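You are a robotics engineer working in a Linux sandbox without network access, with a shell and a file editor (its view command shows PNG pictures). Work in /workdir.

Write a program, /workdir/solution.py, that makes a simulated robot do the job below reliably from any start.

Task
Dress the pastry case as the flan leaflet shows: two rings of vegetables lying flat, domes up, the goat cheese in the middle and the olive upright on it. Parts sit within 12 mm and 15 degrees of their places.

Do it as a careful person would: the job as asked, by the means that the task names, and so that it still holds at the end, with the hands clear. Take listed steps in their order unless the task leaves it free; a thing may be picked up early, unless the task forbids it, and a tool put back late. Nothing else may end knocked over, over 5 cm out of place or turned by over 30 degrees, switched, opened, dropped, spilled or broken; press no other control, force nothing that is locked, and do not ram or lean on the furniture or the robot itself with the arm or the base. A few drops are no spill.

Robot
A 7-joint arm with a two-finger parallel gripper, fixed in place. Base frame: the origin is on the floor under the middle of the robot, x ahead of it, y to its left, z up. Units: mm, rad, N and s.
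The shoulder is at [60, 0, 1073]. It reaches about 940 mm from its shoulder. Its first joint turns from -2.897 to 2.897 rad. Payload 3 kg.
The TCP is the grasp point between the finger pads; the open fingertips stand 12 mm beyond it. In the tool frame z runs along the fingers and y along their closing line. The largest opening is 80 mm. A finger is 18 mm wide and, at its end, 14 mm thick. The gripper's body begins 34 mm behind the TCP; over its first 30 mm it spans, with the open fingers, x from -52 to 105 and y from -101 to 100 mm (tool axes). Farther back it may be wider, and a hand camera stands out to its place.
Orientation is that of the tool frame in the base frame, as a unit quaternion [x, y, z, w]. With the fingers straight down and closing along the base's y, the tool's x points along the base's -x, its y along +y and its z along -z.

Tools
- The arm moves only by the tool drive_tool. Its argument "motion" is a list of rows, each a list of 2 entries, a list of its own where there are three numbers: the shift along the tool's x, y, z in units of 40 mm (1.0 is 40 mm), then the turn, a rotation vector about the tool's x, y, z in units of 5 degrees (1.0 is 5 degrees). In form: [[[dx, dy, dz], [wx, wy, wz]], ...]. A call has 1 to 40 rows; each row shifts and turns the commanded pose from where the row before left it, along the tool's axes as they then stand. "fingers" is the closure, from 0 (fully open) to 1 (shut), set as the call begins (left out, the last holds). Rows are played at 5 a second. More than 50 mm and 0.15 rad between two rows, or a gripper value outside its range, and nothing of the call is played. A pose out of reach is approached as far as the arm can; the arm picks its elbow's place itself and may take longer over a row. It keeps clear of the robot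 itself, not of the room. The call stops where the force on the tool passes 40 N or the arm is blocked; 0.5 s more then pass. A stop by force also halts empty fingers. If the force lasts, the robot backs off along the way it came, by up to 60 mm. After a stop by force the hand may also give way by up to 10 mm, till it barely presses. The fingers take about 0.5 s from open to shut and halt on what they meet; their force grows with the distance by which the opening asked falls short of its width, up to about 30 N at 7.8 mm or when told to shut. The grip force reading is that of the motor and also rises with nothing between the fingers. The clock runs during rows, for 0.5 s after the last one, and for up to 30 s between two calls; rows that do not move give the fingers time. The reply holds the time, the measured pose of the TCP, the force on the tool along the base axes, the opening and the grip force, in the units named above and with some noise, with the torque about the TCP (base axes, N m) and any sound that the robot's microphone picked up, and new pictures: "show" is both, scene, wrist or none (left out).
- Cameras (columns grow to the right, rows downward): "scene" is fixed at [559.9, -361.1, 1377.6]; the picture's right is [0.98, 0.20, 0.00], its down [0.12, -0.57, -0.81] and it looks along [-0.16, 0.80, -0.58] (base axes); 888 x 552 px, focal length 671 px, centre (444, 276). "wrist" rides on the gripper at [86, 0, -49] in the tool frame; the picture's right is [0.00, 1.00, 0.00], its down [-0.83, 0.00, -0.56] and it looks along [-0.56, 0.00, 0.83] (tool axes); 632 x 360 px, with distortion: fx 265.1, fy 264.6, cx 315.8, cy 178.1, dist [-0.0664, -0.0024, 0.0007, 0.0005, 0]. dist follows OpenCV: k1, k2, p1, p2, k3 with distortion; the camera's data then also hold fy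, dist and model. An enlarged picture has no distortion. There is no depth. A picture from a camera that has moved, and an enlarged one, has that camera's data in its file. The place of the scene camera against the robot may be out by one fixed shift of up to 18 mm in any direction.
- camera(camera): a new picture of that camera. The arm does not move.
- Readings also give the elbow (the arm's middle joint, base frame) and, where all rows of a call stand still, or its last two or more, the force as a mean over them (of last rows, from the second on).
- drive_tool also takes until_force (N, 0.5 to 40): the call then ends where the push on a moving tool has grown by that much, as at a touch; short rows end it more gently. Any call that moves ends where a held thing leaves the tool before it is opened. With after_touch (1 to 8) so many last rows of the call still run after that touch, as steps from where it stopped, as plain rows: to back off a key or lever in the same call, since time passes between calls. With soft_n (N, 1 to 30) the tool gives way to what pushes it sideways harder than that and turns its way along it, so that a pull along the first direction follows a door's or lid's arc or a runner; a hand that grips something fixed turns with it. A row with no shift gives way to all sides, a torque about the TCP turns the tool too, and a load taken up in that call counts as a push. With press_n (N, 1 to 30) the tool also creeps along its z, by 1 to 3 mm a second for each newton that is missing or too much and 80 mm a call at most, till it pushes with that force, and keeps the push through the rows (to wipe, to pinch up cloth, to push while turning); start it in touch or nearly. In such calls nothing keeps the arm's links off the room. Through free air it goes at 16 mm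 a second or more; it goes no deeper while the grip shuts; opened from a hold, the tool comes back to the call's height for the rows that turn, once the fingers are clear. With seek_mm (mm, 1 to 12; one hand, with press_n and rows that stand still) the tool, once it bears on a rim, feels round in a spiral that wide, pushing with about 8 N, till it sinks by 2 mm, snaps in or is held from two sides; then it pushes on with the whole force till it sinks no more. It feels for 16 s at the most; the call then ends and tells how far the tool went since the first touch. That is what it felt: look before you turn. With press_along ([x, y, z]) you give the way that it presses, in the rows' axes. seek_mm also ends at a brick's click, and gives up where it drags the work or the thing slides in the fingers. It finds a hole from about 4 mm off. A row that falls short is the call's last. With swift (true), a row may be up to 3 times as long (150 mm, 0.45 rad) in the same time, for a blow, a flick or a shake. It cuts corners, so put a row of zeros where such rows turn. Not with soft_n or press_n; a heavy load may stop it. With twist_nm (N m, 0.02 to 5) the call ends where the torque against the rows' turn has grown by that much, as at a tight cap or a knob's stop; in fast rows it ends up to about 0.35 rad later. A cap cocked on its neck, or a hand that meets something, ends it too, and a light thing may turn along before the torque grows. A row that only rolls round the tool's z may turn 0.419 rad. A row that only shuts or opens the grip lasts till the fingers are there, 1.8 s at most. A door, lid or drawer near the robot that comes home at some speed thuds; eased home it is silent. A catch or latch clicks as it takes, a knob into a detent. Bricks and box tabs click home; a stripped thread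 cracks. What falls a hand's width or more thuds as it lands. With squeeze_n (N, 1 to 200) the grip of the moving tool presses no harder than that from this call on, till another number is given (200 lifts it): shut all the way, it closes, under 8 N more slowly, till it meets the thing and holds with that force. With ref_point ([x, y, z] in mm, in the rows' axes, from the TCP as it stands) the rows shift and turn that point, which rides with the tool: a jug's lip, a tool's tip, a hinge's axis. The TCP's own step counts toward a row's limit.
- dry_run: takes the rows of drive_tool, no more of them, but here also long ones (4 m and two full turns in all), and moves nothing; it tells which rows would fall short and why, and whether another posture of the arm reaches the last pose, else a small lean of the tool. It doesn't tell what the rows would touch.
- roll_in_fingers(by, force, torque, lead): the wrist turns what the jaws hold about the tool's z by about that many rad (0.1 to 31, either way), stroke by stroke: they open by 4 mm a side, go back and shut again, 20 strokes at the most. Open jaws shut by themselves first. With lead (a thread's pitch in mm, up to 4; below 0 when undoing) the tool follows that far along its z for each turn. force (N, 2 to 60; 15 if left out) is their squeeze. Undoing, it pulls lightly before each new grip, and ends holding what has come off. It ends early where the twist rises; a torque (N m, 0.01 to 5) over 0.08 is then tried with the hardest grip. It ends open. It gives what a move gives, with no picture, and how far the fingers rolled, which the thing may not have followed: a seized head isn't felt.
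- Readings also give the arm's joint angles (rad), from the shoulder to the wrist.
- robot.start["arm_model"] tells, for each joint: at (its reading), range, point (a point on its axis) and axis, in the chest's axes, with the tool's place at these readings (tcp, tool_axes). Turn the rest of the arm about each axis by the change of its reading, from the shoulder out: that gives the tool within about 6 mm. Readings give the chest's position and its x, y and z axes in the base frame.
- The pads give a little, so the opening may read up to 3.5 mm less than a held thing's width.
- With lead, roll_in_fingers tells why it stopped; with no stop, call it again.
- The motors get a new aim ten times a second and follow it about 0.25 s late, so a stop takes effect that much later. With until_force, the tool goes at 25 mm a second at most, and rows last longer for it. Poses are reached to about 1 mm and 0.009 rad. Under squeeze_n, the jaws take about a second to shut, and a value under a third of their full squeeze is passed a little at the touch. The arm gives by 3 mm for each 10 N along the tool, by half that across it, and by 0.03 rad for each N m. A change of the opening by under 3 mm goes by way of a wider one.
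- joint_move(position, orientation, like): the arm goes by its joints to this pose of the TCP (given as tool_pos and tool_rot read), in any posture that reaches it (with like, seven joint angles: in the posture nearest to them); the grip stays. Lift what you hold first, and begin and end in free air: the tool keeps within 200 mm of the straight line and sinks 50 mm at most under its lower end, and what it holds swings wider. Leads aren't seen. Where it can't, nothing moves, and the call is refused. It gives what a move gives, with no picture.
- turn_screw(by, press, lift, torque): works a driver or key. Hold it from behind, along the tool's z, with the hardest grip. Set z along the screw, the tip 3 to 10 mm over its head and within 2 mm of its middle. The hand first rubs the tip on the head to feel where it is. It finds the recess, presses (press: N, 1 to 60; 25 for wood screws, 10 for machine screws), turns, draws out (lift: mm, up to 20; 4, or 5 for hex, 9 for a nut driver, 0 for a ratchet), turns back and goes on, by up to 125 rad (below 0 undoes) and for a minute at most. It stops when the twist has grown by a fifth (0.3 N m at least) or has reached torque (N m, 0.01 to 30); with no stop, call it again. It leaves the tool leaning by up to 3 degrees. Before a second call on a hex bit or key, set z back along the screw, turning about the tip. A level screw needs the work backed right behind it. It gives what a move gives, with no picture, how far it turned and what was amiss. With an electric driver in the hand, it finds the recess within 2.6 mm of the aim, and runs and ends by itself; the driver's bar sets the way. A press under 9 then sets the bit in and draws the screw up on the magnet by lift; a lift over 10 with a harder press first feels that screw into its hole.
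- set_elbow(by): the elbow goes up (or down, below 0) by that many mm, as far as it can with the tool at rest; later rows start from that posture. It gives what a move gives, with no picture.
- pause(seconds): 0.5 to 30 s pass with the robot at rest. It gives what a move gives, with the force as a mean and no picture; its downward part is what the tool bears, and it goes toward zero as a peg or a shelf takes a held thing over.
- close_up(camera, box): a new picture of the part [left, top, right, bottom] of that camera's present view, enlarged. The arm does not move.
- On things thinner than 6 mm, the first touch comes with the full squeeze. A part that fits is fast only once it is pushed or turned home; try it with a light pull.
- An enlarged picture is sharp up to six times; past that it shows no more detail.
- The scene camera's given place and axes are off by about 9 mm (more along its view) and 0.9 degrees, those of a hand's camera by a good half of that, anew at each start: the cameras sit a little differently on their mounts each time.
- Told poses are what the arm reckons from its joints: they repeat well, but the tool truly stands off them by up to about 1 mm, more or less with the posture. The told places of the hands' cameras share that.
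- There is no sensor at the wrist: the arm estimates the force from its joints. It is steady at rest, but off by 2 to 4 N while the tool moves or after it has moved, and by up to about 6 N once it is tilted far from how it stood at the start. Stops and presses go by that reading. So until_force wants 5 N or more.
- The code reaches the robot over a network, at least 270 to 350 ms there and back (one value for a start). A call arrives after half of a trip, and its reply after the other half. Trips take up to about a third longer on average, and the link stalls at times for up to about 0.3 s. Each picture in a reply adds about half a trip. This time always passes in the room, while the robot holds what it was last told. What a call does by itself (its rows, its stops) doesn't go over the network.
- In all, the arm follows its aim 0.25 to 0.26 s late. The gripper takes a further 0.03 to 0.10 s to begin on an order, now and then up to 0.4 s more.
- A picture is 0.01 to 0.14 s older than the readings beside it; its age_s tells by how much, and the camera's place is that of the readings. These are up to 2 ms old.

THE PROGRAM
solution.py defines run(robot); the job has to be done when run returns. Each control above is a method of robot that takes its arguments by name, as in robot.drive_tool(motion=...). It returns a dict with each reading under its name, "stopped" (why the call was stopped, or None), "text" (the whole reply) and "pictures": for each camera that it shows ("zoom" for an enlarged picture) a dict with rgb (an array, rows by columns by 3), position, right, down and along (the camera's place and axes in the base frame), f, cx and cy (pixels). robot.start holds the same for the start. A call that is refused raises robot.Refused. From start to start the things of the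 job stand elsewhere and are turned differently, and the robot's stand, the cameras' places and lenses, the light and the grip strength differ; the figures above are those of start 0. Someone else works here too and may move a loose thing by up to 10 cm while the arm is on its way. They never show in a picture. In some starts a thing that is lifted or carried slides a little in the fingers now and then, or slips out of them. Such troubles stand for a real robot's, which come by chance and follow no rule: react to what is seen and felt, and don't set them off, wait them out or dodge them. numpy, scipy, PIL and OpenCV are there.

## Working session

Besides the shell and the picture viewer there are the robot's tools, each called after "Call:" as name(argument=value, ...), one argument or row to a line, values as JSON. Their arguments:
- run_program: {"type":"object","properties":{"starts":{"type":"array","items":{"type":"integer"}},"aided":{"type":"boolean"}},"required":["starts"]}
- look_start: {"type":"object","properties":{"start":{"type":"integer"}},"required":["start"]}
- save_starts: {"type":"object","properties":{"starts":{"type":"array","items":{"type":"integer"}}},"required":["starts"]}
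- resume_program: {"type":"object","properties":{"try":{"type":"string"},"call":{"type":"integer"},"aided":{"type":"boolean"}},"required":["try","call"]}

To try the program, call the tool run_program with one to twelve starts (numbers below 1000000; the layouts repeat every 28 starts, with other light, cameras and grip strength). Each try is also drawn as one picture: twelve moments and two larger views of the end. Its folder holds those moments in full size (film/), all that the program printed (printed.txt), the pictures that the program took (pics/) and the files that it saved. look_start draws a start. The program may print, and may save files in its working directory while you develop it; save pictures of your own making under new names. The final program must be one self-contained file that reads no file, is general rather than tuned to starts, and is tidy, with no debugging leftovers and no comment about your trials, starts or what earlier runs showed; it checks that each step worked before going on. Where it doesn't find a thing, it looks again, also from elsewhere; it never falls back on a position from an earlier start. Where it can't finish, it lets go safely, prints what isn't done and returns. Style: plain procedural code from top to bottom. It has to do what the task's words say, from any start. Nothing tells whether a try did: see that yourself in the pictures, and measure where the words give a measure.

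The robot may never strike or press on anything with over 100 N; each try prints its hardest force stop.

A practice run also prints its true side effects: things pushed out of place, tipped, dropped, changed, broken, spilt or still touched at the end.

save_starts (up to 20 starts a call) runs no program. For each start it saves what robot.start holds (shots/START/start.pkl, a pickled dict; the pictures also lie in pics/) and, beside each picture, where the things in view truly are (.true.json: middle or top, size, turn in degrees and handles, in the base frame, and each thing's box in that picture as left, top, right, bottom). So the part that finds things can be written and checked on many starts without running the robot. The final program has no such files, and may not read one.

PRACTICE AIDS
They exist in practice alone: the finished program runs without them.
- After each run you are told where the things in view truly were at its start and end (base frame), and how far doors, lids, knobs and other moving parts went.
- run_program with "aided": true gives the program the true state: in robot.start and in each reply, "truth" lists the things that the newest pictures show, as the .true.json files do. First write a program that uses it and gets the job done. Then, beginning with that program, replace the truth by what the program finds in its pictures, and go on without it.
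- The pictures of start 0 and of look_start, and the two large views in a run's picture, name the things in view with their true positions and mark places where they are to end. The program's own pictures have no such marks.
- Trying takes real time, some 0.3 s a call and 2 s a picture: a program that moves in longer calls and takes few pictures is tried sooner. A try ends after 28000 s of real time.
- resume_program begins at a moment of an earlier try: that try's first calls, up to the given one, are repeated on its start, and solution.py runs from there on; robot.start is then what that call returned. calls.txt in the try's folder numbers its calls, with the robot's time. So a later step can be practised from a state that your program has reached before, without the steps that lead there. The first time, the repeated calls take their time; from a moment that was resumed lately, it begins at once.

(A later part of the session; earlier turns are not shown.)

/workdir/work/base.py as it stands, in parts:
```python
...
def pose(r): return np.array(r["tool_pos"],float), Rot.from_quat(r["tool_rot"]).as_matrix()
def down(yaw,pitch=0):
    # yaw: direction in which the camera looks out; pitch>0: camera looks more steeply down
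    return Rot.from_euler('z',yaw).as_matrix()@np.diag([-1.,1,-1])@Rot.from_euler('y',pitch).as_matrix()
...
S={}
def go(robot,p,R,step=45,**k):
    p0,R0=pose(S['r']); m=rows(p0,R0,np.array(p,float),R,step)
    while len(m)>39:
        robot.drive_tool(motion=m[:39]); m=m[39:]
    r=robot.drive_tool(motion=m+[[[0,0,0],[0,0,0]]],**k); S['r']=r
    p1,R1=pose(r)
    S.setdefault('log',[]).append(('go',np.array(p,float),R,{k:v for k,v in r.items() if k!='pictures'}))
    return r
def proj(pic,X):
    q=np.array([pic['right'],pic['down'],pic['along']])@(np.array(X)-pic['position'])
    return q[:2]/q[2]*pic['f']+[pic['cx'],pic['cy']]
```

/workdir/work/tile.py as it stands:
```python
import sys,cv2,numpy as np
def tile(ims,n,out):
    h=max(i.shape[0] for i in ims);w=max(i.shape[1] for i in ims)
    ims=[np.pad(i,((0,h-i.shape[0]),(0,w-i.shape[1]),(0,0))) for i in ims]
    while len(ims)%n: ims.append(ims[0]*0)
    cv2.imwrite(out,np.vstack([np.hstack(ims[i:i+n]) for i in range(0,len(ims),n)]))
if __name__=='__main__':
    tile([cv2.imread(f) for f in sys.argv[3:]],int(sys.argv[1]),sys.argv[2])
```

Call:
run_program(
  starts=[0,1,2,5,6,7,8,11],
  aided=true,
)

```text
start 0: the program ran to its end; ended at 89 s after 64 calls; force stops 0; side effects: none; picture: runs/005_start0/film.png
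truly, at the start (base frame, mm): pastry case middle [493.0, 499.0, 775.0], turned 41.0 degrees; tomato half middle [284.0, 442.0, 772.0], turned -63.0 degrees; courgette round middle [186.0, 458.0, 766.0], turned -97.0 degrees; aubergine round middle [597.0, 185.0, 770.0], turned 143.0 degrees; tomato half middle [223.0, 523.0, 772.0], turned -156.0 degrees; courgette round middle [275.0, 578.0, 770.0], turned -98.0 degrees; aubergine round middle [667.0, 119.0, 770.0], turned -12.0 degrees; tomato half middle [340.0, 599.0, 772.0], turned -47.0 degrees; courgette round middle [264.0, 685.0, 770.0], turned -22.0 degrees; aubergine round middle [320.0, 373.0, 770.0], turned -134.0 degrees; tomato half middle [438.0, 719.0, 760.0], turned 112.0 degrees; courgette round middle [313.0, 727.0, 770.0], turned 136.0 degrees; aubergine round middle [744.0, 417.0, 758.0], turned 140.0 degrees; onion round middle [363.0, 307.0, 770.0], turned -99.0 degrees; onion round middle [678.0, 240.0, 770.0], turned 54.0 degrees; mushroom cap middle [154.0, 684.0, 771.0], turned 40.0 degrees
truly, at the end (base frame, mm): pastry case middle [493.0, 499.0, 775.0], turned 41.0 degrees; tomato half middle [284.0, 442.0, 772.0], turned -63.0 degrees; courgette round middle [186.0, 458.0, 766.0], turned -97.0 degrees; aubergine round middle [597.0, 185.0, 770.0], turned 143.0 degrees; tomato half middle [223.0, 523.0, 772.0], turned -156.0 degrees; courgette round middle [275.0, 578.0, 770.0], turned -98.0 degrees; aubergine round middle [667.0, 119.0, 770.0], turned -12.0 degrees; tomato half middle [340.0, 599.0, 772.0], turned -47.0 degrees; courgette round middle [264.0, 685.0, 770.0], turned -22.0 degrees; aubergine round middle [320.0, 373.0, 770.0], turned -134.0 degrees; courgette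 round middle [313.0, 727.0, 770.0], turned 136.0 degrees; aubergine round middle [744.0, 417.0, 758.0], turned 140.0 degrees; onion round middle [363.0, 307.0, 770.0], turned -99.0 degrees; mushroom cap middle [103.0, 630.0, 771.0], turned -117.0 degrees; onion round middle [678.0, 240.0, 770.0], turned 54.0 degrees; mushroom cap middle [154.0, 684.0, 771.0], turned 40.0 degrees
18 []

start 1: the program ran to its end; ended at 87 s after 64 calls; force stops 0; side effects: none; picture: runs/005_start1/film.png
truly, at the start (base frame, mm): pastry case middle [403.0, 488.0, 775.0], turned -45.0 degrees; tomato half middle [152.0, 487.0, 768.0], turned 114.0 degrees; courgette round middle [117.0, 609.0, 770.0], turned 93.0 degrees; aubergine round middle [531.0, 223.0, 770.0], turned -162.0 degrees; tomato half middle [183.0, 556.0, 772.0], turned 116.0 degrees; courgette round middle [179.0, 668.0, 770.0], turned -82.0 degrees; aubergine round middle [322.0, 320.0, 766.0], turned -156.0 degrees; tomato half middle [282.0, 654.0, 772.0], turned 155.0 degrees; courgette round middle [494.0, 660.0, 758.0], turned -21.0 degrees; aubergine round middle [588.0, 109.0, 770.0], turned 32.0 degrees; tomato half middle [550.0, 601.0, 766.0], turned 3.0 degrees; courgette round middle [441.0, 705.0, 765.0], turned -22.0 degrees; aubergine round middle [625.0, 380.0, 770.0], turned -63.0 degrees; onion round middle [721.0, 303.0, 770.0], turned 57.0 degrees; mushroom cap middle [51.0, 589.0, 766.0], turned -49.0 degrees; onion round middle [665.0, 497.0, 758.0], turned -23.0 degrees
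truly, at the end (base frame, mm): pastry case middle [403.0, 488.0, 775.0], turned -45.0 degrees; tomato half middle [152.0, 487.0, 768.0], turned 114.0 degrees; aubergine round middle [531.0, 223.0, 770.0], turned -162.0 degrees; aubergine round middle [322.0, 320.0, 766.0], turned -156.0 degrees; tomato half middle [282.0, 654.0, 772.0], turned 155.0 degrees; courgette round middle [494.0, 660.0, 758.0], turned -21.0 degrees; aubergine round middle [588.0, 109.0, 770.0], turned 32.0 degrees; tomato half middle [550.0, 601.0, 766.0], turned 3.0 degrees; courgette round middle [441.0, 705.0, 765.0], turned -22.0 degrees; aubergine round middle [625.0, 380.0, 770.0], turned -63.0 degrees; onion round middle [721.0, 303.0, 770.0], turned 57.0 degrees; onion round middle [665.0, 497.0, 758.0], turned -23.0 degrees; onion round middle [589.0, 258.0, 770.0], turned -95.0 degrees; mushroom cap middle [363.0, 714.0, 771.0], turned -44.0 degrees; goat cheese round middle [731.0, 197.0, 767.0], turned -127.0 degrees; black olive middle [662.0, 187.0, 772.0], turned 92.0 degrees
16 []

start 2: the program ran to its end; ended at 86 s after 59 calls; force stops 0; side effects: none; picture: runs/005_start2/film.png
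truly, at the start (base frame, mm): pastry case middle [509.0, 382.0, 775.0], turned -45.0 degrees; tomato half middle [291.0, 448.0, 772.0], turned 141.0 degrees; courgette round middle [224.0, 503.0, 770.0], turned 93.0 degrees; aubergine round middle [766.0, 407.0, 758.0], turned 143.0 degrees; tomato half middle [555.0, 612.0, 760.0], turned -17.0 degrees; courgette round middle [239.0, 401.0, 765.0], turned 67.0 degrees; aubergine round middle [608.0, 180.0, 770.0], turned 123.0 degrees; tomato half middle [399.0, 559.0, 772.0], turned 86.0 degrees; courgette round middle [335.0, 615.0, 770.0], turned -22.0 degrees; aubergine round middle [827.0, 122.0, 770.0], turned 33.0 degrees; tomato half middle [449.0, 605.0, 772.0], turned -38.0 degrees; courgette round middle [384.0, 656.0, 770.0], turned 136.0 degrees; aubergine round middle [689.0, 472.0, 758.0], turned -131.0 degrees; onion round middle [684.0, 54.0, 770.0], turned -19.0 degrees; mushroom cap middle [290.0, 352.0, 766.0], turned -41.0 degrees; onion round middle [568.0, 73.0, 765.0], turned -141.0 degrees
truly, at the end (base frame, mm): pastry case middle [521.0, 323.0, 775.0], turned -45.0 degrees; tomato half middle [291.0, 448.0, 772.0], turned 141.0 degrees; courgette round middle [224.0, 503.0, 770.0], turned 93.0 degrees; aubergine round middle [766.0, 407.0, 758.0], turned 143.0 degrees; tomato half middle [555.0, 612.0, 760.0], turned -17.0 degrees; courgette round middle [239.0, 401.0, 765.0], turned 67.0 degrees; aubergine round middle [608.0, 180.0, 770.0], turned 123.0 degrees; tomato half middle [399.0, 559.0, 772.0], turned 86.0 degrees; courgette round middle [335.0, 615.0, 770.0], turned -22.0 degrees; aubergine round middle [827.0, 122.0, 770.0], turned 33.0 degrees; tomato half middle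 [449.0, 605.0, 772.0], turned -38.0 degrees; courgette round middle [384.0, 656.0, 770.0], turned 136.0 degrees; aubergine round middle [689.0, 472.0, 758.0], turned -131.0 degrees; onion round middle [684.0, 54.0, 770.0], turned -19.0 degrees; mushroom cap middle [290.0, 352.0, 766.0], turned -41.0 degrees; onion round middle [568.0, 73.0, 765.0], turned -141.0 degrees
17 []

start 5: the program ran to its end; ended at 77 s after 54 calls; force stops 0; side effects: none; picture: runs/005_start5/film.png
truly, at the start (base frame, mm): pastry case middle [403.0, 417.0, 775.0], turned -45.0 degrees; tomato half middle [185.0, 484.0, 772.0], turned 141.0 degrees; courgette round middle [117.0, 538.0, 770.0], turned 93.0 degrees; aubergine round middle [582.0, 265.0, 770.0], turned 34.0 degrees; tomato half middle [237.0, 533.0, 772.0], turned 39.0 degrees; courgette round middle [179.0, 597.0, 770.0], turned -82.0 degrees; aubergine round middle [639.0, 387.0, 770.0], turned -111.0 degrees; tomato half middle [282.0, 583.0, 772.0], turned 155.0 degrees; courgette round middle [342.0, 652.0, 770.0], turned 80.0 degrees; aubergine round middle [735.0, 202.0, 770.0], turned -46.0 degrees; tomato half middle [494.0, 589.0, 766.0], turned -48.0 degrees; courgette round middle [424.0, 669.0, 758.0], turned 151.0 degrees; aubergine round middle [562.0, 518.0, 764.0], turned 7.0 degrees; onion round middle [542.0, 103.0, 770.0], turned 174.0 degrees; mushroom cap middle [201.0, 370.0, 766.0], turned -20.0 degrees; onion round middle [686.0, 161.0, 770.0], turned 56.0 degrees
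truly, at the end (base frame, mm): pastry case middle [403.0, 417.0, 775.0], turned -45.0 degrees; tomato half middle [185.0, 484.0, 772.0], turned 141.0 degrees; courgette round middle [117.0, 538.0, 770.0], turned 93.0 degrees; aubergine round middle [582.0, 265.0, 770.0], turned 34.0 degrees; tomato half middle [237.0, 533.0, 772.0], turned 39.0 degrees; courgette round middle [179.0, 597.0, 770.0], turned -82.0 degrees; aubergine round middle [639.0, 387.0, 770.0], turned -111.0 degrees; tomato half middle [282.0, 583.0, 772.0], turned 155.0 degrees; courgette round middle [354.0, 584.0, 770.0], turned 80.0 degrees; aubergine round middle [735.0, 202.0, 770.0], turned -46.0 degrees; tomato half middle [494.0, 589.0, 766.0], turned -48.0 degrees; courgette round middle [424.0, 669.0, 758.0], turned 151.0 degrees; aubergine round middle [562.0, 518.0, 764.0], turned 7.0 degrees; onion round middle [542.0, 103.0, 770.0], turned 174.0 degrees; mushroom cap middle [201.0, 370.0, 766.0], turned -20.0 degrees; onion round middle [686.0, 161.0, 770.0], turned 56.0 degrees
17 []

start 6: the program ran to its end; ended at 81 s after 59 calls; force stops 0; side effects: none; picture: runs/005_start6/film.png
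truly, at the start (base frame, mm): pastry case middle [509.0, 453.0, 775.0], turned -45.0 degrees; tomato half middle [232.0, 483.0, 769.0], turned -129.0 degrees; courgette round middle [224.0, 574.0, 770.0], turned 93.0 degrees; aubergine round middle [617.0, 280.0, 770.0], turned -114.0 degrees; tomato half middle [355.0, 552.0, 772.0], turned 163.0 degrees; courgette round middle [511.0, 732.0, 758.0], turned 118.0 degrees; aubergine round middle [433.0, 277.0, 766.0], turned -160.0 degrees; tomato half middle [410.0, 618.0, 772.0], turned -165.0 degrees; courgette round middle [335.0, 685.0, 770.0], turned -22.0 degrees; aubergine round middle [738.0, 496.0, 758.0], turned 2.0 degrees; tomato half middle [449.0, 676.0, 772.0], turned -38.0 degrees; courgette round middle [384.0, 727.0, 770.0], turned 136.0 degrees; aubergine round middle [669.0, 551.0, 765.0], turned 125.0 degrees; onion round middle [816.0, 398.0, 765.0], turned 134.0 degrees; mushroom cap middle [174.0, 630.0, 771.0], turned -117.0 degrees; onion round middle [734.0, 81.0, 770.0], turned -48.0 degrees
truly, at the end (base frame, mm): pastry case middle [509.0, 453.0, 775.0], turned -45.0 degrees; courgette round middle [224.0, 574.0, 770.0], turned 93.0 degrees; aubergine round middle [617.0, 280.0, 770.0], turned -114.0 degrees; tomato half middle [355.0, 552.0, 772.0], turned 163.0 degrees; courgette round middle [511.0, 732.0, 758.0], turned 118.0 degrees; aubergine round middle [433.0, 277.0, 766.0], turned -160.0 degrees; tomato half middle [410.0, 618.0, 772.0], turned -165.0 degrees; courgette round middle [335.0, 685.0, 770.0], turned -22.0 degrees; aubergine round middle [738.0, 496.0, 758.0], turned 2.0 degrees; tomato half middle [449.0, 676.0, 772.0], turned -38.0 degrees; courgette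 round middle [384.0, 727.0, 770.0], turned 136.0 degrees; aubergine round middle [669.0, 551.0, 765.0], turned 125.0 degrees; onion round middle [816.0, 398.0, 765.0], turned 134.0 degrees; mushroom cap middle [174.0, 630.0, 771.0], turned -117.0 degrees; onion round middle [734.0, 81.0, 770.0], turned -48.0 degrees; mushroom cap middle [225.0, 684.0, 771.0], turned 40.0 degrees
16 []

start 7: the program ran to its end; ended at 72 s after 49 calls; force stops 0; side effects: none; picture: runs/005_start7/film.png
truly, at the start (base frame, mm): pastry case middle [297.0, 453.0, 775.0], turned -45.0 degrees; tomato half middle [27.0, 478.0, 769.0], turned -30.0 degrees; courgette round middle [11.0, 574.0, 770.0], turned 93.0 degrees; aubergine round middle [437.0, 164.0, 770.0], turned -136.0 degrees; tomato half middle [131.0, 568.0, 772.0], turned 39.0 degrees; courgette round middle [73.0, 632.0, 770.0], turned -82.0 degrees; aubergine round middle [564.0, 435.0, 766.0], turned 56.0 degrees; tomato half middle [201.0, 612.0, 772.0], turned -9.0 degrees; courgette round middle [123.0, 685.0, 770.0], turned -22.0 degrees; aubergine round middle [604.0, 257.0, 770.0], turned -17.0 degrees; tomato half middle [237.0, 676.0, 772.0], turned -38.0 degrees; courgette round middle [319.0, 686.0, 765.0], turned -55.0 degrees; aubergine round middle [501.0, 216.0, 770.0], turned -96.0 degrees; onion round middle [455.0, 88.0, 770.0], turned -18.0 degrees; mushroom cap middle [-38.0, 630.0, 771.0], turned -117.0 degrees; onion round middle [334.0, 190.0, 770.0], turned 2.0 degrees
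truly, at the end (base frame, mm): pastry case middle [297.0, 453.0, 775.0], turned -45.0 degrees; tomato half middle [27.0, 478.0, 769.0], turned -30.0 degrees; courgette round middle [11.0, 574.0, 770.0], turned 93.0 degrees; aubergine round middle [437.0, 164.0, 770.0], turned -136.0 degrees; tomato half middle [131.0, 568.0, 772.0], turned 39.0 degrees; courgette round middle [73.0, 632.0, 770.0], turned -82.0 degrees; aubergine round middle [564.0, 435.0, 766.0], turned 56.0 degrees; tomato half middle [201.0, 612.0, 772.0], turned -9.0 degrees; courgette round middle [123.0, 685.0, 770.0], turned -22.0 degrees; aubergine round middle [604.0, 257.0, 770.0], turned -17.0 degrees; tomato half middle [237.0, 676.0, 772.0], turned -38.0 degrees; courgette round middle [319.0, 686.0, 765.0], turned -55.0 degrees; aubergine round middle [501.0, 216.0, 770.0], turned -96.0 degrees; onion round middle [455.0, 88.0, 770.0], turned -18.0 degrees; mushroom cap middle [21.0, 622.0, 771.0], turned -119.0 degrees; onion round middle [334.0, 190.0, 770.0], turned 2.0 degrees
17 []

start 8: the program ran to its end; ended at 87 s after 59 calls; force stops 0; side effects: none; picture: runs/005_start8/film.png
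truly, at the start (base frame, mm): pastry case middle [291.0, 532.0, 775.0], turned -45.0 degrees; tomato half middle [16.0, 553.0, 768.0], turned 147.0 degrees; courgette round middle [5.0, 651.0, 770.0], turned 93.0 degrees; aubergine round middle [469.0, 160.0, 770.0], turned 27.0 degrees; tomato half middle [63.0, 511.0, 769.0], turned 135.0 degrees; courgette round middle [109.0, 646.0, 770.0], turned -116.0 degrees; aubergine round middle [577.0, 508.0, 764.0], turned -165.0 degrees; tomato half middle [235.0, 770.0, 772.0], turned -33.0 degrees; courgette round middle [116.0, 764.0, 770.0], turned -22.0 degrees; aubergine round middle [401.0, 221.0, 770.0], turned 40.0 degrees; tomato half middle [440.0, 645.0, 760.0], turned 27.0 degrees; courgette round middle [164.0, 805.0, 770.0], turned 136.0 degrees; aubergine round middle [669.0, 417.0, 758.0], turned -42.0 degrees; onion round middle [545.0, 365.0, 770.0], turned -99.0 degrees; mushroom cap middle [-130.0, 698.0, 765.0], turned -115.0 degrees; onion round middle [381.0, 368.0, 770.0], turned 133.0 degrees
truly, at the end (base frame, mm): pastry case middle [291.0, 532.0, 775.0], turned -45.0 degrees; tomato half middle [16.0, 553.0, 768.0], turned 147.0 degrees; courgette round middle [5.0, 651.0, 770.0], turned 93.0 degrees; aubergine round middle [469.0, 160.0, 770.0], turned 27.0 degrees; tomato half middle [63.0, 511.0, 769.0], turned 135.0 degrees; courgette round middle [109.0, 646.0, 770.0], turned -116.0 degrees; aubergine round middle [577.0, 508.0, 764.0], turned -165.0 degrees; tomato half middle [235.0, 770.0, 772.0], turned -33.0 degrees; courgette round middle [116.0, 764.0, 770.0], turned -22.0 degrees; aubergine round middle [401.0, 221.0, 770.0], turned 40.0 degrees; tomato half middle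 [440.0, 645.0, 760.0], turned 27.0 degrees; courgette round middle [164.0, 805.0, 770.0], turned 136.0 degrees; aubergine round middle [669.0, 417.0, 758.0], turned -42.0 degrees; onion round middle [545.0, 365.0, 770.0], turned -99.0 degrees; mushroom cap middle [-130.0, 698.0, 765.0], turned -115.0 degrees; onion round middle [381.0, 368.0, 770.0], turned 133.0 degrees
16 []

start 11: the program ran to its end; ended at 76 s after 54 calls; force stops 0; side effects: none; picture: runs/005_start11/film.png
truly, at the start (base frame, mm): pastry case middle [509.0, 382.0, 775.0], turned -45.0 degrees; tomato half middle [291.0, 448.0, 772.0], turned 141.0 degrees; courgette round middle [224.0, 503.0, 770.0], turned 93.0 degrees; aubergine round middle [746.0, 325.0, 770.0], turned -42.0 degrees; tomato half middle [344.0, 498.0, 772.0], turned 39.0 degrees; courgette round middle [285.0, 562.0, 770.0], turned -82.0 degrees; aubergine round middle [666.0, 198.0, 770.0], turned -92.0 degrees; tomato half middle [388.0, 548.0, 772.0], turned 155.0 degrees; courgette round middle [335.0, 615.0, 770.0], turned -22.0 degrees; aubergine round middle [578.0, 93.0, 770.0], turned 9.0 degrees; tomato half middle [667.0, 473.0, 768.0], turned -127.0 degrees; courgette round middle [478.0, 639.0, 770.0], turned 175.0 degrees; aubergine round middle [800.0, 122.0, 770.0], turned 157.0 degrees; onion round middle [831.0, 175.0, 770.0], turned -124.0 degrees; mushroom cap middle [174.0, 559.0, 771.0], turned -117.0 degrees; onion round middle [760.0, 8.0, 765.0], turned 175.0 degrees
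truly, at the end (base frame, mm): pastry case middle [509.0, 382.0, 775.0], turned -45.0 degrees; tomato half middle [291.0, 448.0, 772.0], turned 141.0 degrees; courgette round middle [224.0, 503.0, 770.0], turned 93.0 degrees; aubergine round middle [746.0, 325.0, 770.0], turned -42.0 degrees; tomato half middle [344.0, 498.0, 772.0], turned 39.0 degrees; courgette round middle [285.0, 562.0, 770.0], turned -82.0 degrees; aubergine round middle [666.0, 198.0, 770.0], turned -92.0 degrees; tomato half middle [388.0, 548.0, 772.0], turned 155.0 degrees; courgette round middle [335.0, 615.0, 770.0], turned -22.0 degrees; aubergine round middle [578.0, 93.0, 770.0], turned 9.0 degrees; tomato half middle [667.0, 473.0, 768.0], turned -127.0 degrees; courgette round middle [478.0, 639.0, 770.0], turned 175.0 degrees; aubergine round middle [800.0, 122.0, 770.0], turned 157.0 degrees; onion round middle [831.0, 175.0, 770.0], turned -124.0 degrees; mushroom cap middle [174.0, 559.0, 771.0], turned -117.0 degrees; onion round middle [760.0, 8.0, 765.0], turned 175.0 degrees
16 []
```

```bash
cd /workdir; ls runs
```

```text
002_start1
003_start0
004_start7
005_start0
005_start1
005_start11
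005_start2
005_start5
005_start6
005_start7
005_start8
```

```bash
cd /workdir; cat > work/d.py <<'E'
import pickle,numpy as np,cv2,sys
sys.path.insert(0,'/workdir/work')
from tile import tile
def load(s): return pickle.load(open(f'/workdir/runs/005_start{s}/log.pkl','rb'))
STARTS=[0,1,2,5,6,7,8,11]
E
python3 - <<'E'
import sys; sys.path.insert(0,'work')
from d import *
from scipy.spatial.transform import Rotation as Rot
D=load(6)
print([l[0] if isinstance(l[0],str) else l[0][0] for l in D['log']])
tile([l[1]['rgb'][...,::-1] for l in D['log'][:12]],3,'work/t.png')
for s in STARTS:
    D=load(s)
    e=np.array([np.array(m[3]['tool_pos'])-m[1] for m in D['moves']])
    print(s,np.round(np.abs(e).max(0),1),np.round(e.std(0),2),set(m[3]['stopped'] for m in D['moves']))
    for m in D['moves']:
        if np.linalg.norm(np.array(m[3]['tool_pos'])-m[1])>3: print('  ',np.round(m[1]),m[3]['tool_pos'],m[3]['joint angles'],m[3]['text'][:200].split('clock')[0])
E
```

```text
['survey', 'survey', 'survey', 'cal', 'cal', 'cal', 'cal', 'A', 'B', 'A', 'B', 'A', 'B', 'A', 'B', 'A', 'B', 'A', 'B', 'A', 'B', 'A', 'B']
0 [108.5 138.4  44.4] [22.84 25.86  8.92] {None}
   [ 321.  709. 1024.] [429.8, 570.8, 1068.6] [1.08, 1.054, -0.459, 0.415, 0.457, 2.136, 0.133] 
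   [ 703.  327. 1024.] [625.7, 392.8, 1036.5] [0.733, 1.068, -0.372, 0.466, 0.225, 2.056, -0.239] 
   [548. 554. 916.] [527.3, 539.5, 922.4] [0.885, 1.194, -0.209, 0.513, 0.293, 1.861, 0.457] 
   [438. 719. 815.] [433.1, 714.2, 823.3] [1.091, 1.353, -0.005, 0.51, 0.009, 1.281, 0.25] 
   [438. 719. 860.] [433.9, 715.2, 835.5] [1.091, 1.356, -0.009, 0.471, 0.012, 1.312, 0.264] 
1 [16.7 23.2  7.1] [2.84 3.89 1.35] {None}
   [ 231.  698. 1024.] [248.0, 675.0, 1031.3] [1.271, 1.052, -0.12, 0.492, 0.298, 1.993, 0.475] 
2 [ 7.   6.  21.5] [1.73 1.51 4.42] {None}
   [766. 407. 813.] [759.0, 401.0, 825.3] [0.492, 1.382, 0.106, 0.45, -0.11, 1.312, -0.326] 
   [766. 407. 858.] [759.2, 401.4, 836.5] [0.501, 1.339, 0.07, 0.501, -0.072, 1.306, -0.305] 
5 [1.1 2.5 2.2] [0.51 0.7  0.69] {None}
   [ 613.  245. 1024.] [612.7, 247.8, 1026.4] [0.576, 0.483, -0.138, 1.471, -0.08, 1.599, -0.33] 
6 [45.2 46.9 73.2] [16.11 16.86 20.56] {None}
   [ 337.  663. 1024.] [372.6, 616.3, 1039.2] [1.077, 1.056, -0.058, 0.456, 0.171, 2.049, 0.3] 
   [ 719.  281. 1024.] [674.0, 323.7, 1024.9] [0.595, 1.045, -0.227, 0.524, 0.058, 1.997, -0.337] 
   [564. 508. 916.] [548.6, 497.2, 920.5] [0.794, 1.241, -0.089, 0.422, 0.147, 1.965, 0.295] 
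   [476. 697. 888.] [473.4, 693.5, 888.4] [0.986, 1.239, 0.143, 0.555, -0.134, 1.347, -0.213] 
   [511. 732. 813.] [473.1, 693.5, 885.8] [0.988, 1.243, 0.141, 0.557, -0.134, 1.344, -0.202] 
   [511. 732. 858.] [474.0, 693.6, 885.6] [1.002, 1.292, 0.112, 0.466, -0.106, 1.384, -0.206] 
   [669. 551. 820.] [658.7, 540.8, 839.0] [0.726, 1.339, 0.031, 0.492, -0.035, 1.311, -0.166] 
   [669. 551. 865.] [658.9, 540.8, 841.2] [0.726, 1.335, 0.031, 0.494, -0.035, 1.312, -0.157] 
   [738. 496. 813.] [714.8, 472.6, 862.3] [0.613, 1.333, 0.049, 0.445, -0.047, 1.363, -0.475] 
   [738. 496. 858.] [714.7, 472.6, 862.3] [0.613, 1.333, 0.047, 0.445, -0.047, 1.363, -0.468] 
   [816. 398. 820.] [780.6, 362.9, 893.2] [0.456, 1.285, 0.042, 0.456, -0.044, 1.403, -0.801] 
   [816. 398. 865.] [780.3, 363.8, 893.2] [0.457, 1.283, 0.042, 0.459, -0.042, 1.4, -0.791] 
7 [1.5 1.4 2. ] [0.56 0.54 0.75] {None}
8 [33.3 40.8 12.8] [5.84 7.12 2.32] {None}
   [ 119.  742. 1024.] [152.6, 701.4, 1037.0] [1.286, 1.072, 0.267, 0.464, 0.033, 1.969, 0.677] 
   [ 501.  360. 1024.] [498.7, 357.9, 1024.0] [0.693, 0.37, 0.003, 1.642, -0.035, 1.566, -0.079] 
11 [1.  1.2 1.2] [0.44 0.48 0.56] {None}
```

View /workdir/work/t.png

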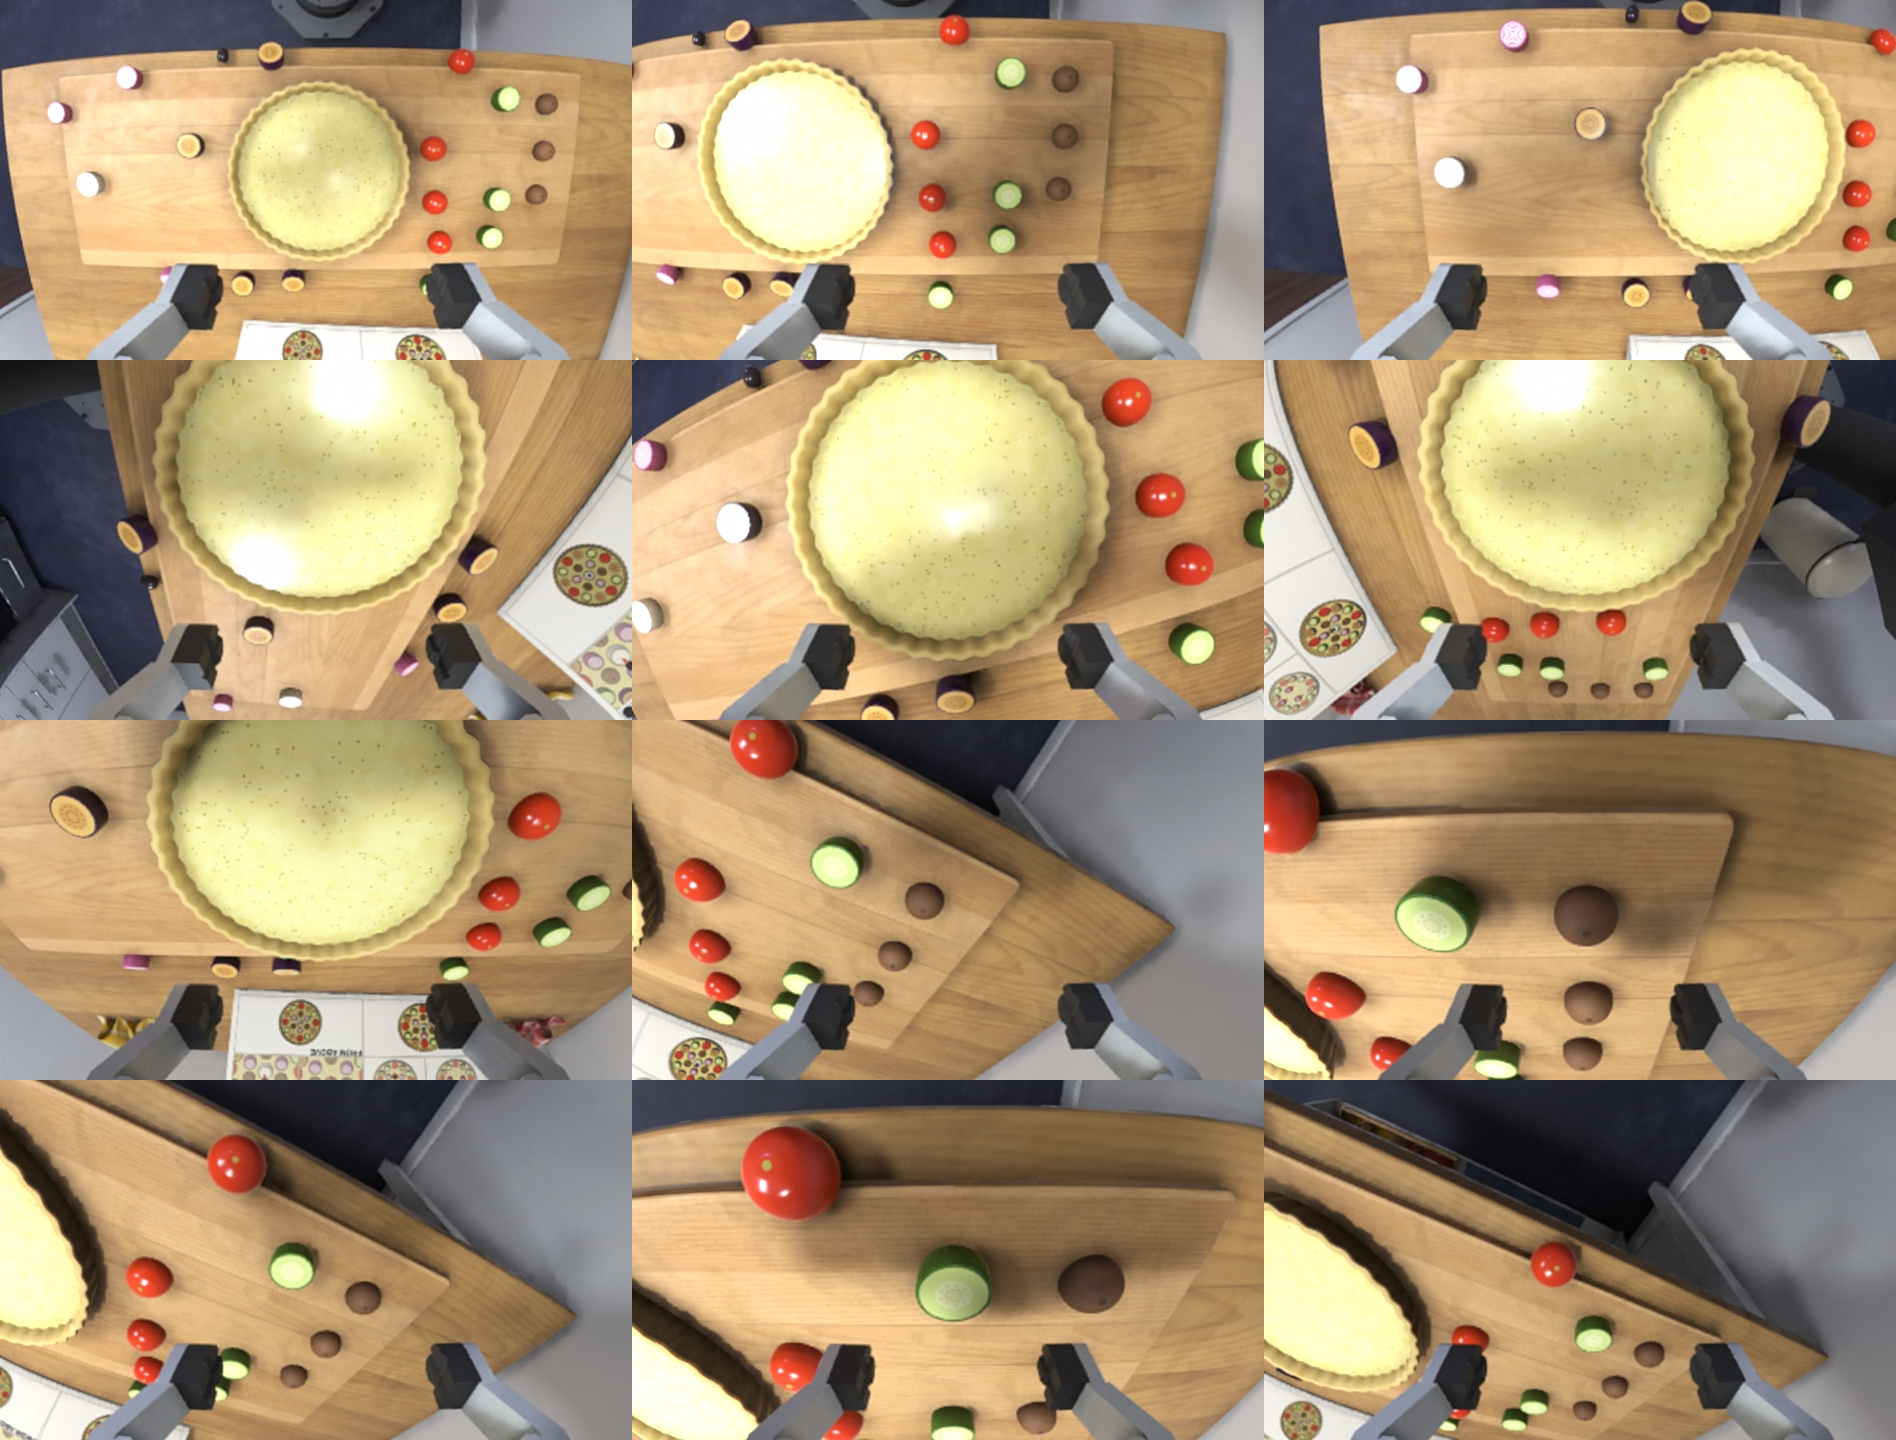

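```bash
cd /workdir; cat work/base.py > solution.py; cat >> solution.py <<'E'
def zoom(robot,cam,pic,X,w):
    x,y=proj(pic,X); h=w*pic['rgb'].shape[0]/pic['rgb'].shape[1]
    return robot.close_up(camera=cam,box=[int(x-w/2),int(y-h/2),int(x+w/2),int(y+h/2)])
def run(robot):
    S['r']=robot.start; sc=robot.start['pictures']['scene']; log=[]
    P=sc['position']+sc['along']*560+sc['right']*0-sc['down']*60
    d=P-sc['position']; d/=np.linalg.norm(d)
    z=np.array([0,0,-1.]); z-=d*(z@d); z/=np.linalg.norm(z)
    for R in (np.array([np.cross(d,z),d,z]).T, np.array([-d,np.cross(z,-d),z]).T):
        r=go(robot,P,R,fingers=0.5)
        log.append((r,zoom(robot,'scene',sc,P-R[:,2]*50,400)['pictures']['zoom']))
        log.append((r,zoom(robot,'scene',sc,P-R[:,2]*15,150)['pictures']['zoom']))
    for X in ([662,187,772],[731,197,767],[363,714,771],[282,654,772]):
        r=zoom(robot,'scene',sc,X,100); log.append((r['truth'],r['pictures']['zoom']))
        print([t for t in r['truth'] if np.linalg.norm(np.array(t['centre'])-X)<5])
    a=np.radians(45)
    for X in ([662,187,772],[731,197,767],[363,714,771],[282,654,772]):
        X=np.array(X,float); R=down(a,-0.15)
        go(robot,X+[0,0,150],R,fingers=0)
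        r=go(robot,X+[-25,-25,36],R,show='wrist')
        log.append((r,zoom(robot,'wrist',r['pictures']['wrist'],X,180)['pictures']['zoom']))
        go(robot,X+[0,0,150],R,fingers=0)
    pickle.dump(log,open('log.pkl','wb'))
E
```

```text
(no output)
```

Call:
run_program(
  starts=[1],
  aided=true,
)

```text
start 1: the program ran to its end; ended at 36 s after 26 calls; force stops 0; side effects: none; picture: runs/006_start1/film.png
truly, at the start (base frame, mm): pastry case middle [403.0, 488.0, 775.0], turned -45.0 degrees; tomato half middle [152.0, 487.0, 768.0], turned 114.0 degrees; courgette round middle [117.0, 609.0, 770.0], turned 93.0 degrees; aubergine round middle [531.0, 223.0, 770.0], turned -162.0 degrees; tomato half middle [183.0, 556.0, 772.0], turned 116.0 degrees; courgette round middle [179.0, 668.0, 770.0], turned -82.0 degrees; aubergine round middle [322.0, 320.0, 766.0], turned -156.0 degrees; tomato half middle [282.0, 654.0, 772.0], turned 155.0 degrees; courgette round middle [494.0, 660.0, 758.0], turned -21.0 degrees; aubergine round middle [588.0, 109.0, 770.0], turned 32.0 degrees; tomato half middle [550.0, 601.0, 766.0], turned 3.0 degrees; courgette round middle [441.0, 705.0, 765.0], turned -22.0 degrees; aubergine round middle [625.0, 380.0, 770.0], turned -63.0 degrees; onion round middle [721.0, 303.0, 770.0], turned 57.0 degrees; mushroom cap middle [51.0, 589.0, 766.0], turned -49.0 degrees; onion round middle [665.0, 497.0, 758.0], turned -23.0 degrees
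truly, at the end (base frame, mm): pastry case middle [403.0, 488.0, 775.0], turned -45.0 degrees; tomato half middle [152.0, 487.0, 768.0], turned 114.0 degrees; courgette round middle [117.0, 609.0, 770.0], turned 93.0 degrees; aubergine round middle [531.0, 223.0, 770.0], turned -162.0 degrees; tomato half middle [183.0, 556.0, 772.0], turned 116.0 degrees; courgette round middle [179.0, 668.0, 770.0], turned -82.0 degrees; aubergine round middle [322.0, 320.0, 766.0], turned -156.0 degrees; tomato half middle [282.0, 654.0, 772.0], turned 155.0 degrees; courgette round middle [494.0, 660.0, 758.0], turned -21.0 degrees; aubergine round middle [588.0, 109.0, 770.0], turned 32.0 degrees; tomato half middle [550.0, 601.0, 766.0], turned 3.0 degrees; courgette round middle [441.0, 705.0, 765.0], turned -22.0 degrees; aubergine round middle [625.0, 380.0, 770.0], turned -63.0 degrees; onion round middle [721.0, 303.0, 770.0], turned 57.0 degrees; mushroom cap middle [51.0, 589.0, 766.0], turned -49.0 degrees; onion round middle [665.0, 497.0, 758.0], turned -23.0 degrees
[]
[]
[]
[{'name': 'tomato half', 'centre': [282.0, 654.0, 772.0], 'size': [40.0, 40.0, 21.0], 'yaw': 155.0, 'tilt': 0, 'foot_top_z': [762.0, 783.0]}]
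```

```bash
cd /workdir; python3 - <<'E'
import sys,glob; sys.path.insert(0,'work')
from d import *
from base import *
L=pickle.load(open(sorted(glob.glob('runs/*_start1/log.pkl'))[-1],'rb'))
ims=[]
for i,(r,z) in enumerate(L[:4]):
    p,R=pose(r); ax=R[:,0] if i<2 else R[:,1]
    s=3 if i%2==0 else 7
    A,Z=np.meshgrid((np.arange(800)-400)/s,(np.arange(560)-560)/s+28)
    Q=p+A[...,None]*ax+Z[...,None]*R[:,2]
    q=(Q-z['position'])@np.array([z['right'],z['down'],z['along']]).T
    im=cv2.remap(z['rgb'][...,::-1].copy(),(q[...,0]/q[...,2]*z['f']+z['cx']).astype('f4'),(q[...,1]/q[...,2]*z['f']+z['cy']).astype('f4'),1)
    im=(255*(im/255.)**0.7).astype('u1')
    for a in range(-140,141,10):
        for b in range(-160,30,10): cv2.circle(im,(400+a*s,560+(b-28)*s),3 if a==0 and b==0 else 1,(0,0,255) if a%50==0 or b%50==0 else (0,255,0),-1)
    ims.append(im)
tile(ims,2,'work/t.png')
tile([cv2.resize(z['rgb'][...,::-1],(474,280),interpolation=cv2.INTER_AREA) for r,z in L[4:]],4,'work/t2.png')
E
```

```text
(no output)
```

View /workdir/work/t.png

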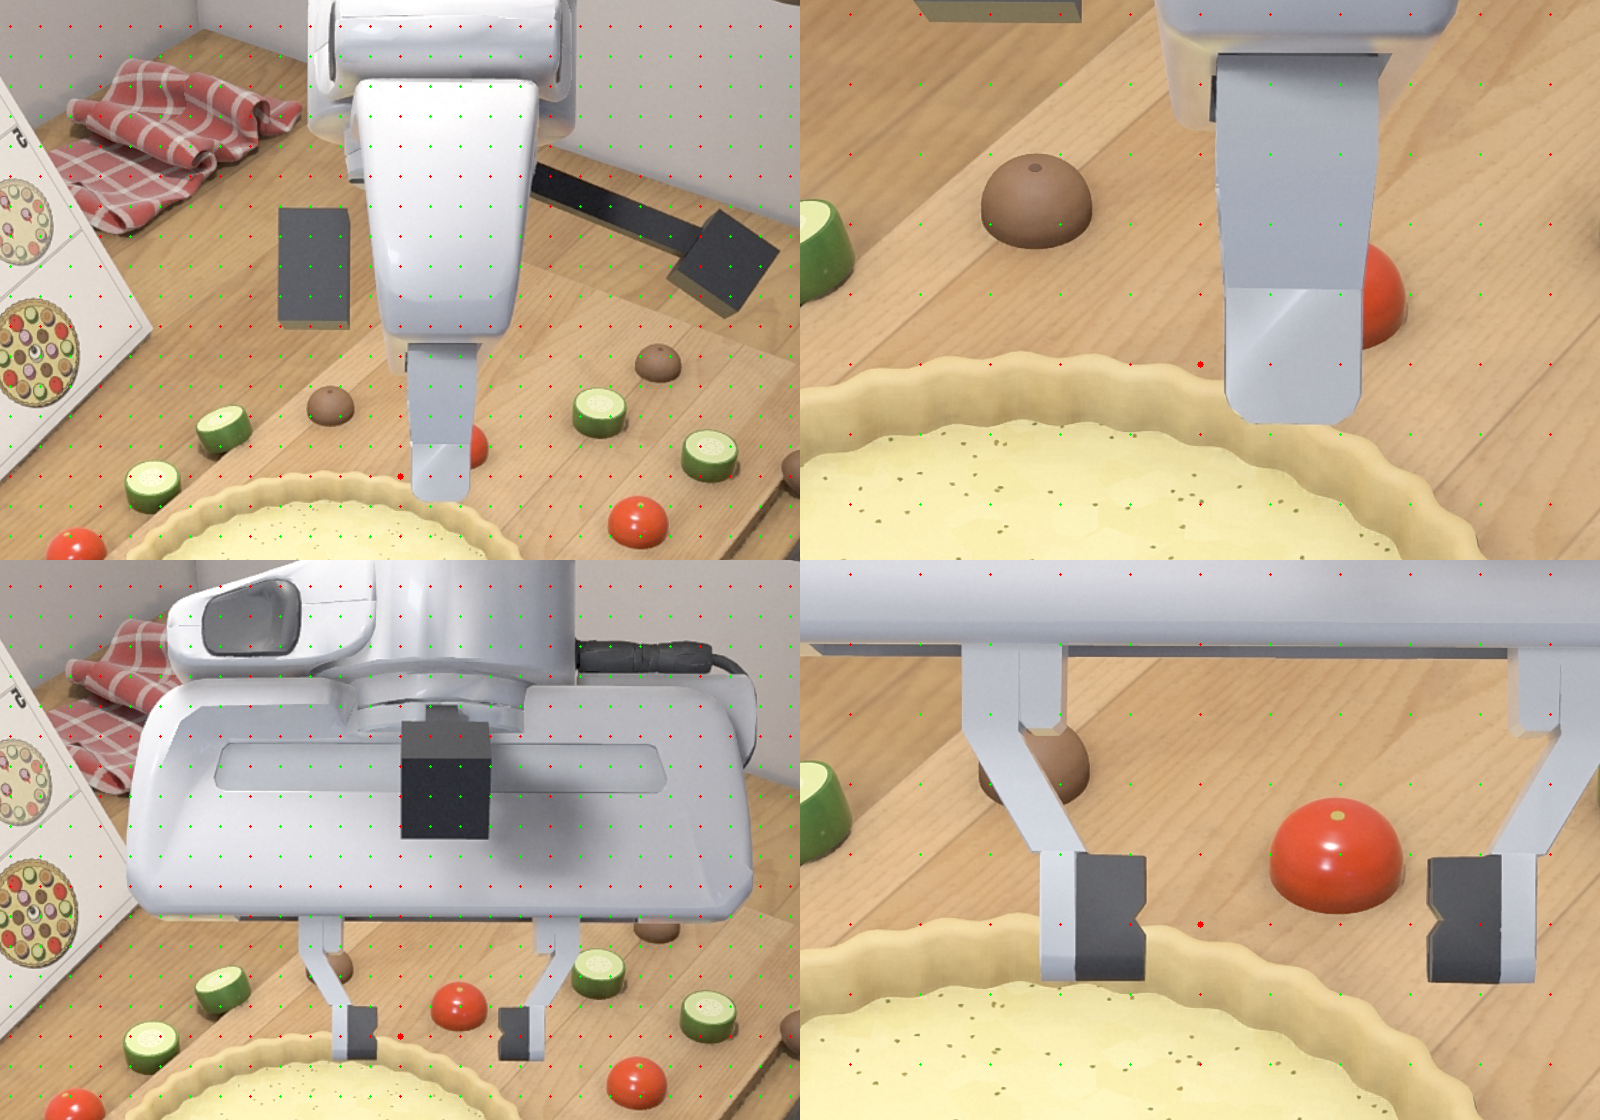

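View /workdir/work/t2.png

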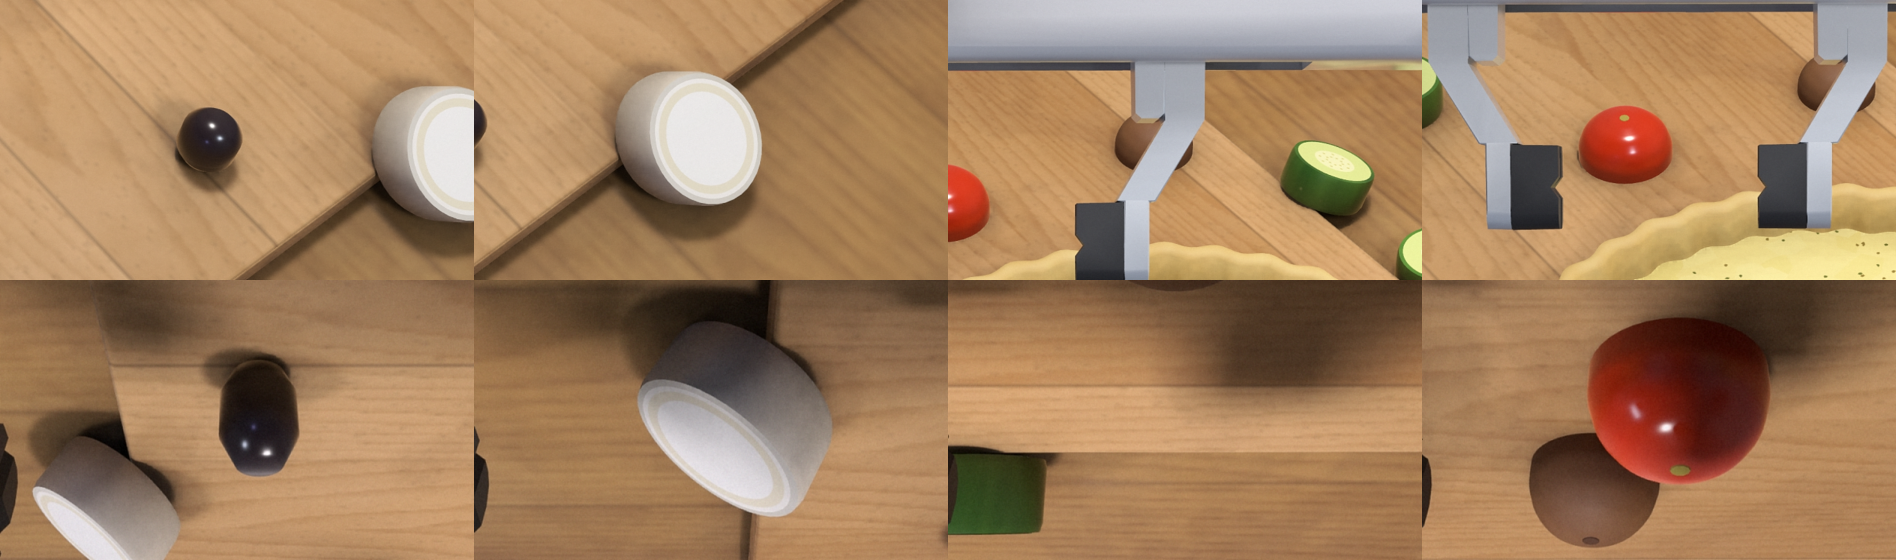

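```bash
cd /workdir; cat > work/e1.py <<'E'
from d import *
def project(p,X):
    q=(X-p['position'])@np.array([p['right'],p['down'],p['along']]).T
    x=q[...,0]/q[...,2];y=q[...,1]/q[...,2];r2=x*x+y*y
    k=p['dist'];g=1+k[0]*r2+k[1]*r2*r2
    u=x*g+2*k[2]*x*y+k[3]*(r2+2*x*x);v=y*g+k[2]*(r2+2*y*y)+2*k[3]*x*y
    return np.where(r2<3.3,u*p['f']+p['cx'],-9),v*p['fy']+p['cy']
ims=[]
a=np.radians(45);u=np.array([np.sin(a),-np.cos(a),0]); v=np.array([np.cos(a),np.sin(a),0])
for s in (0,2,5,8,11):
    D=load(s);p=D['log'][0][1];C=np.array(D['things'][0]['centre']);C[2]=762
    U,V=np.meshgrid(np.arange(-500,500,1.6),np.arange(330,-220,-1.6))
    x,y=project(p,C+U[...,None]*u+V[...,None]*v)
    im=cv2.remap(p['rgb'],x.astype('f4'),y.astype('f4'),1)
    L=np.log(cv2.GaussianBlur(im.astype('f4'),(0,0),0.7)+8)
    f=L[...,0]+L[...,2]-2*L[...,1]; g=L[...,0]-L[...,2]
    ims+=[im[...,::-1]]+[cv2.cvtColor(np.clip(128+(h-np.median(h[150:300,100:500]))*k,0,255).astype('u1'),8) for h,k in ((f,500),(g,400))]
tile(ims,3,'t.png')
E
cd work; python3 e1.py
```

```text
(no output)
```

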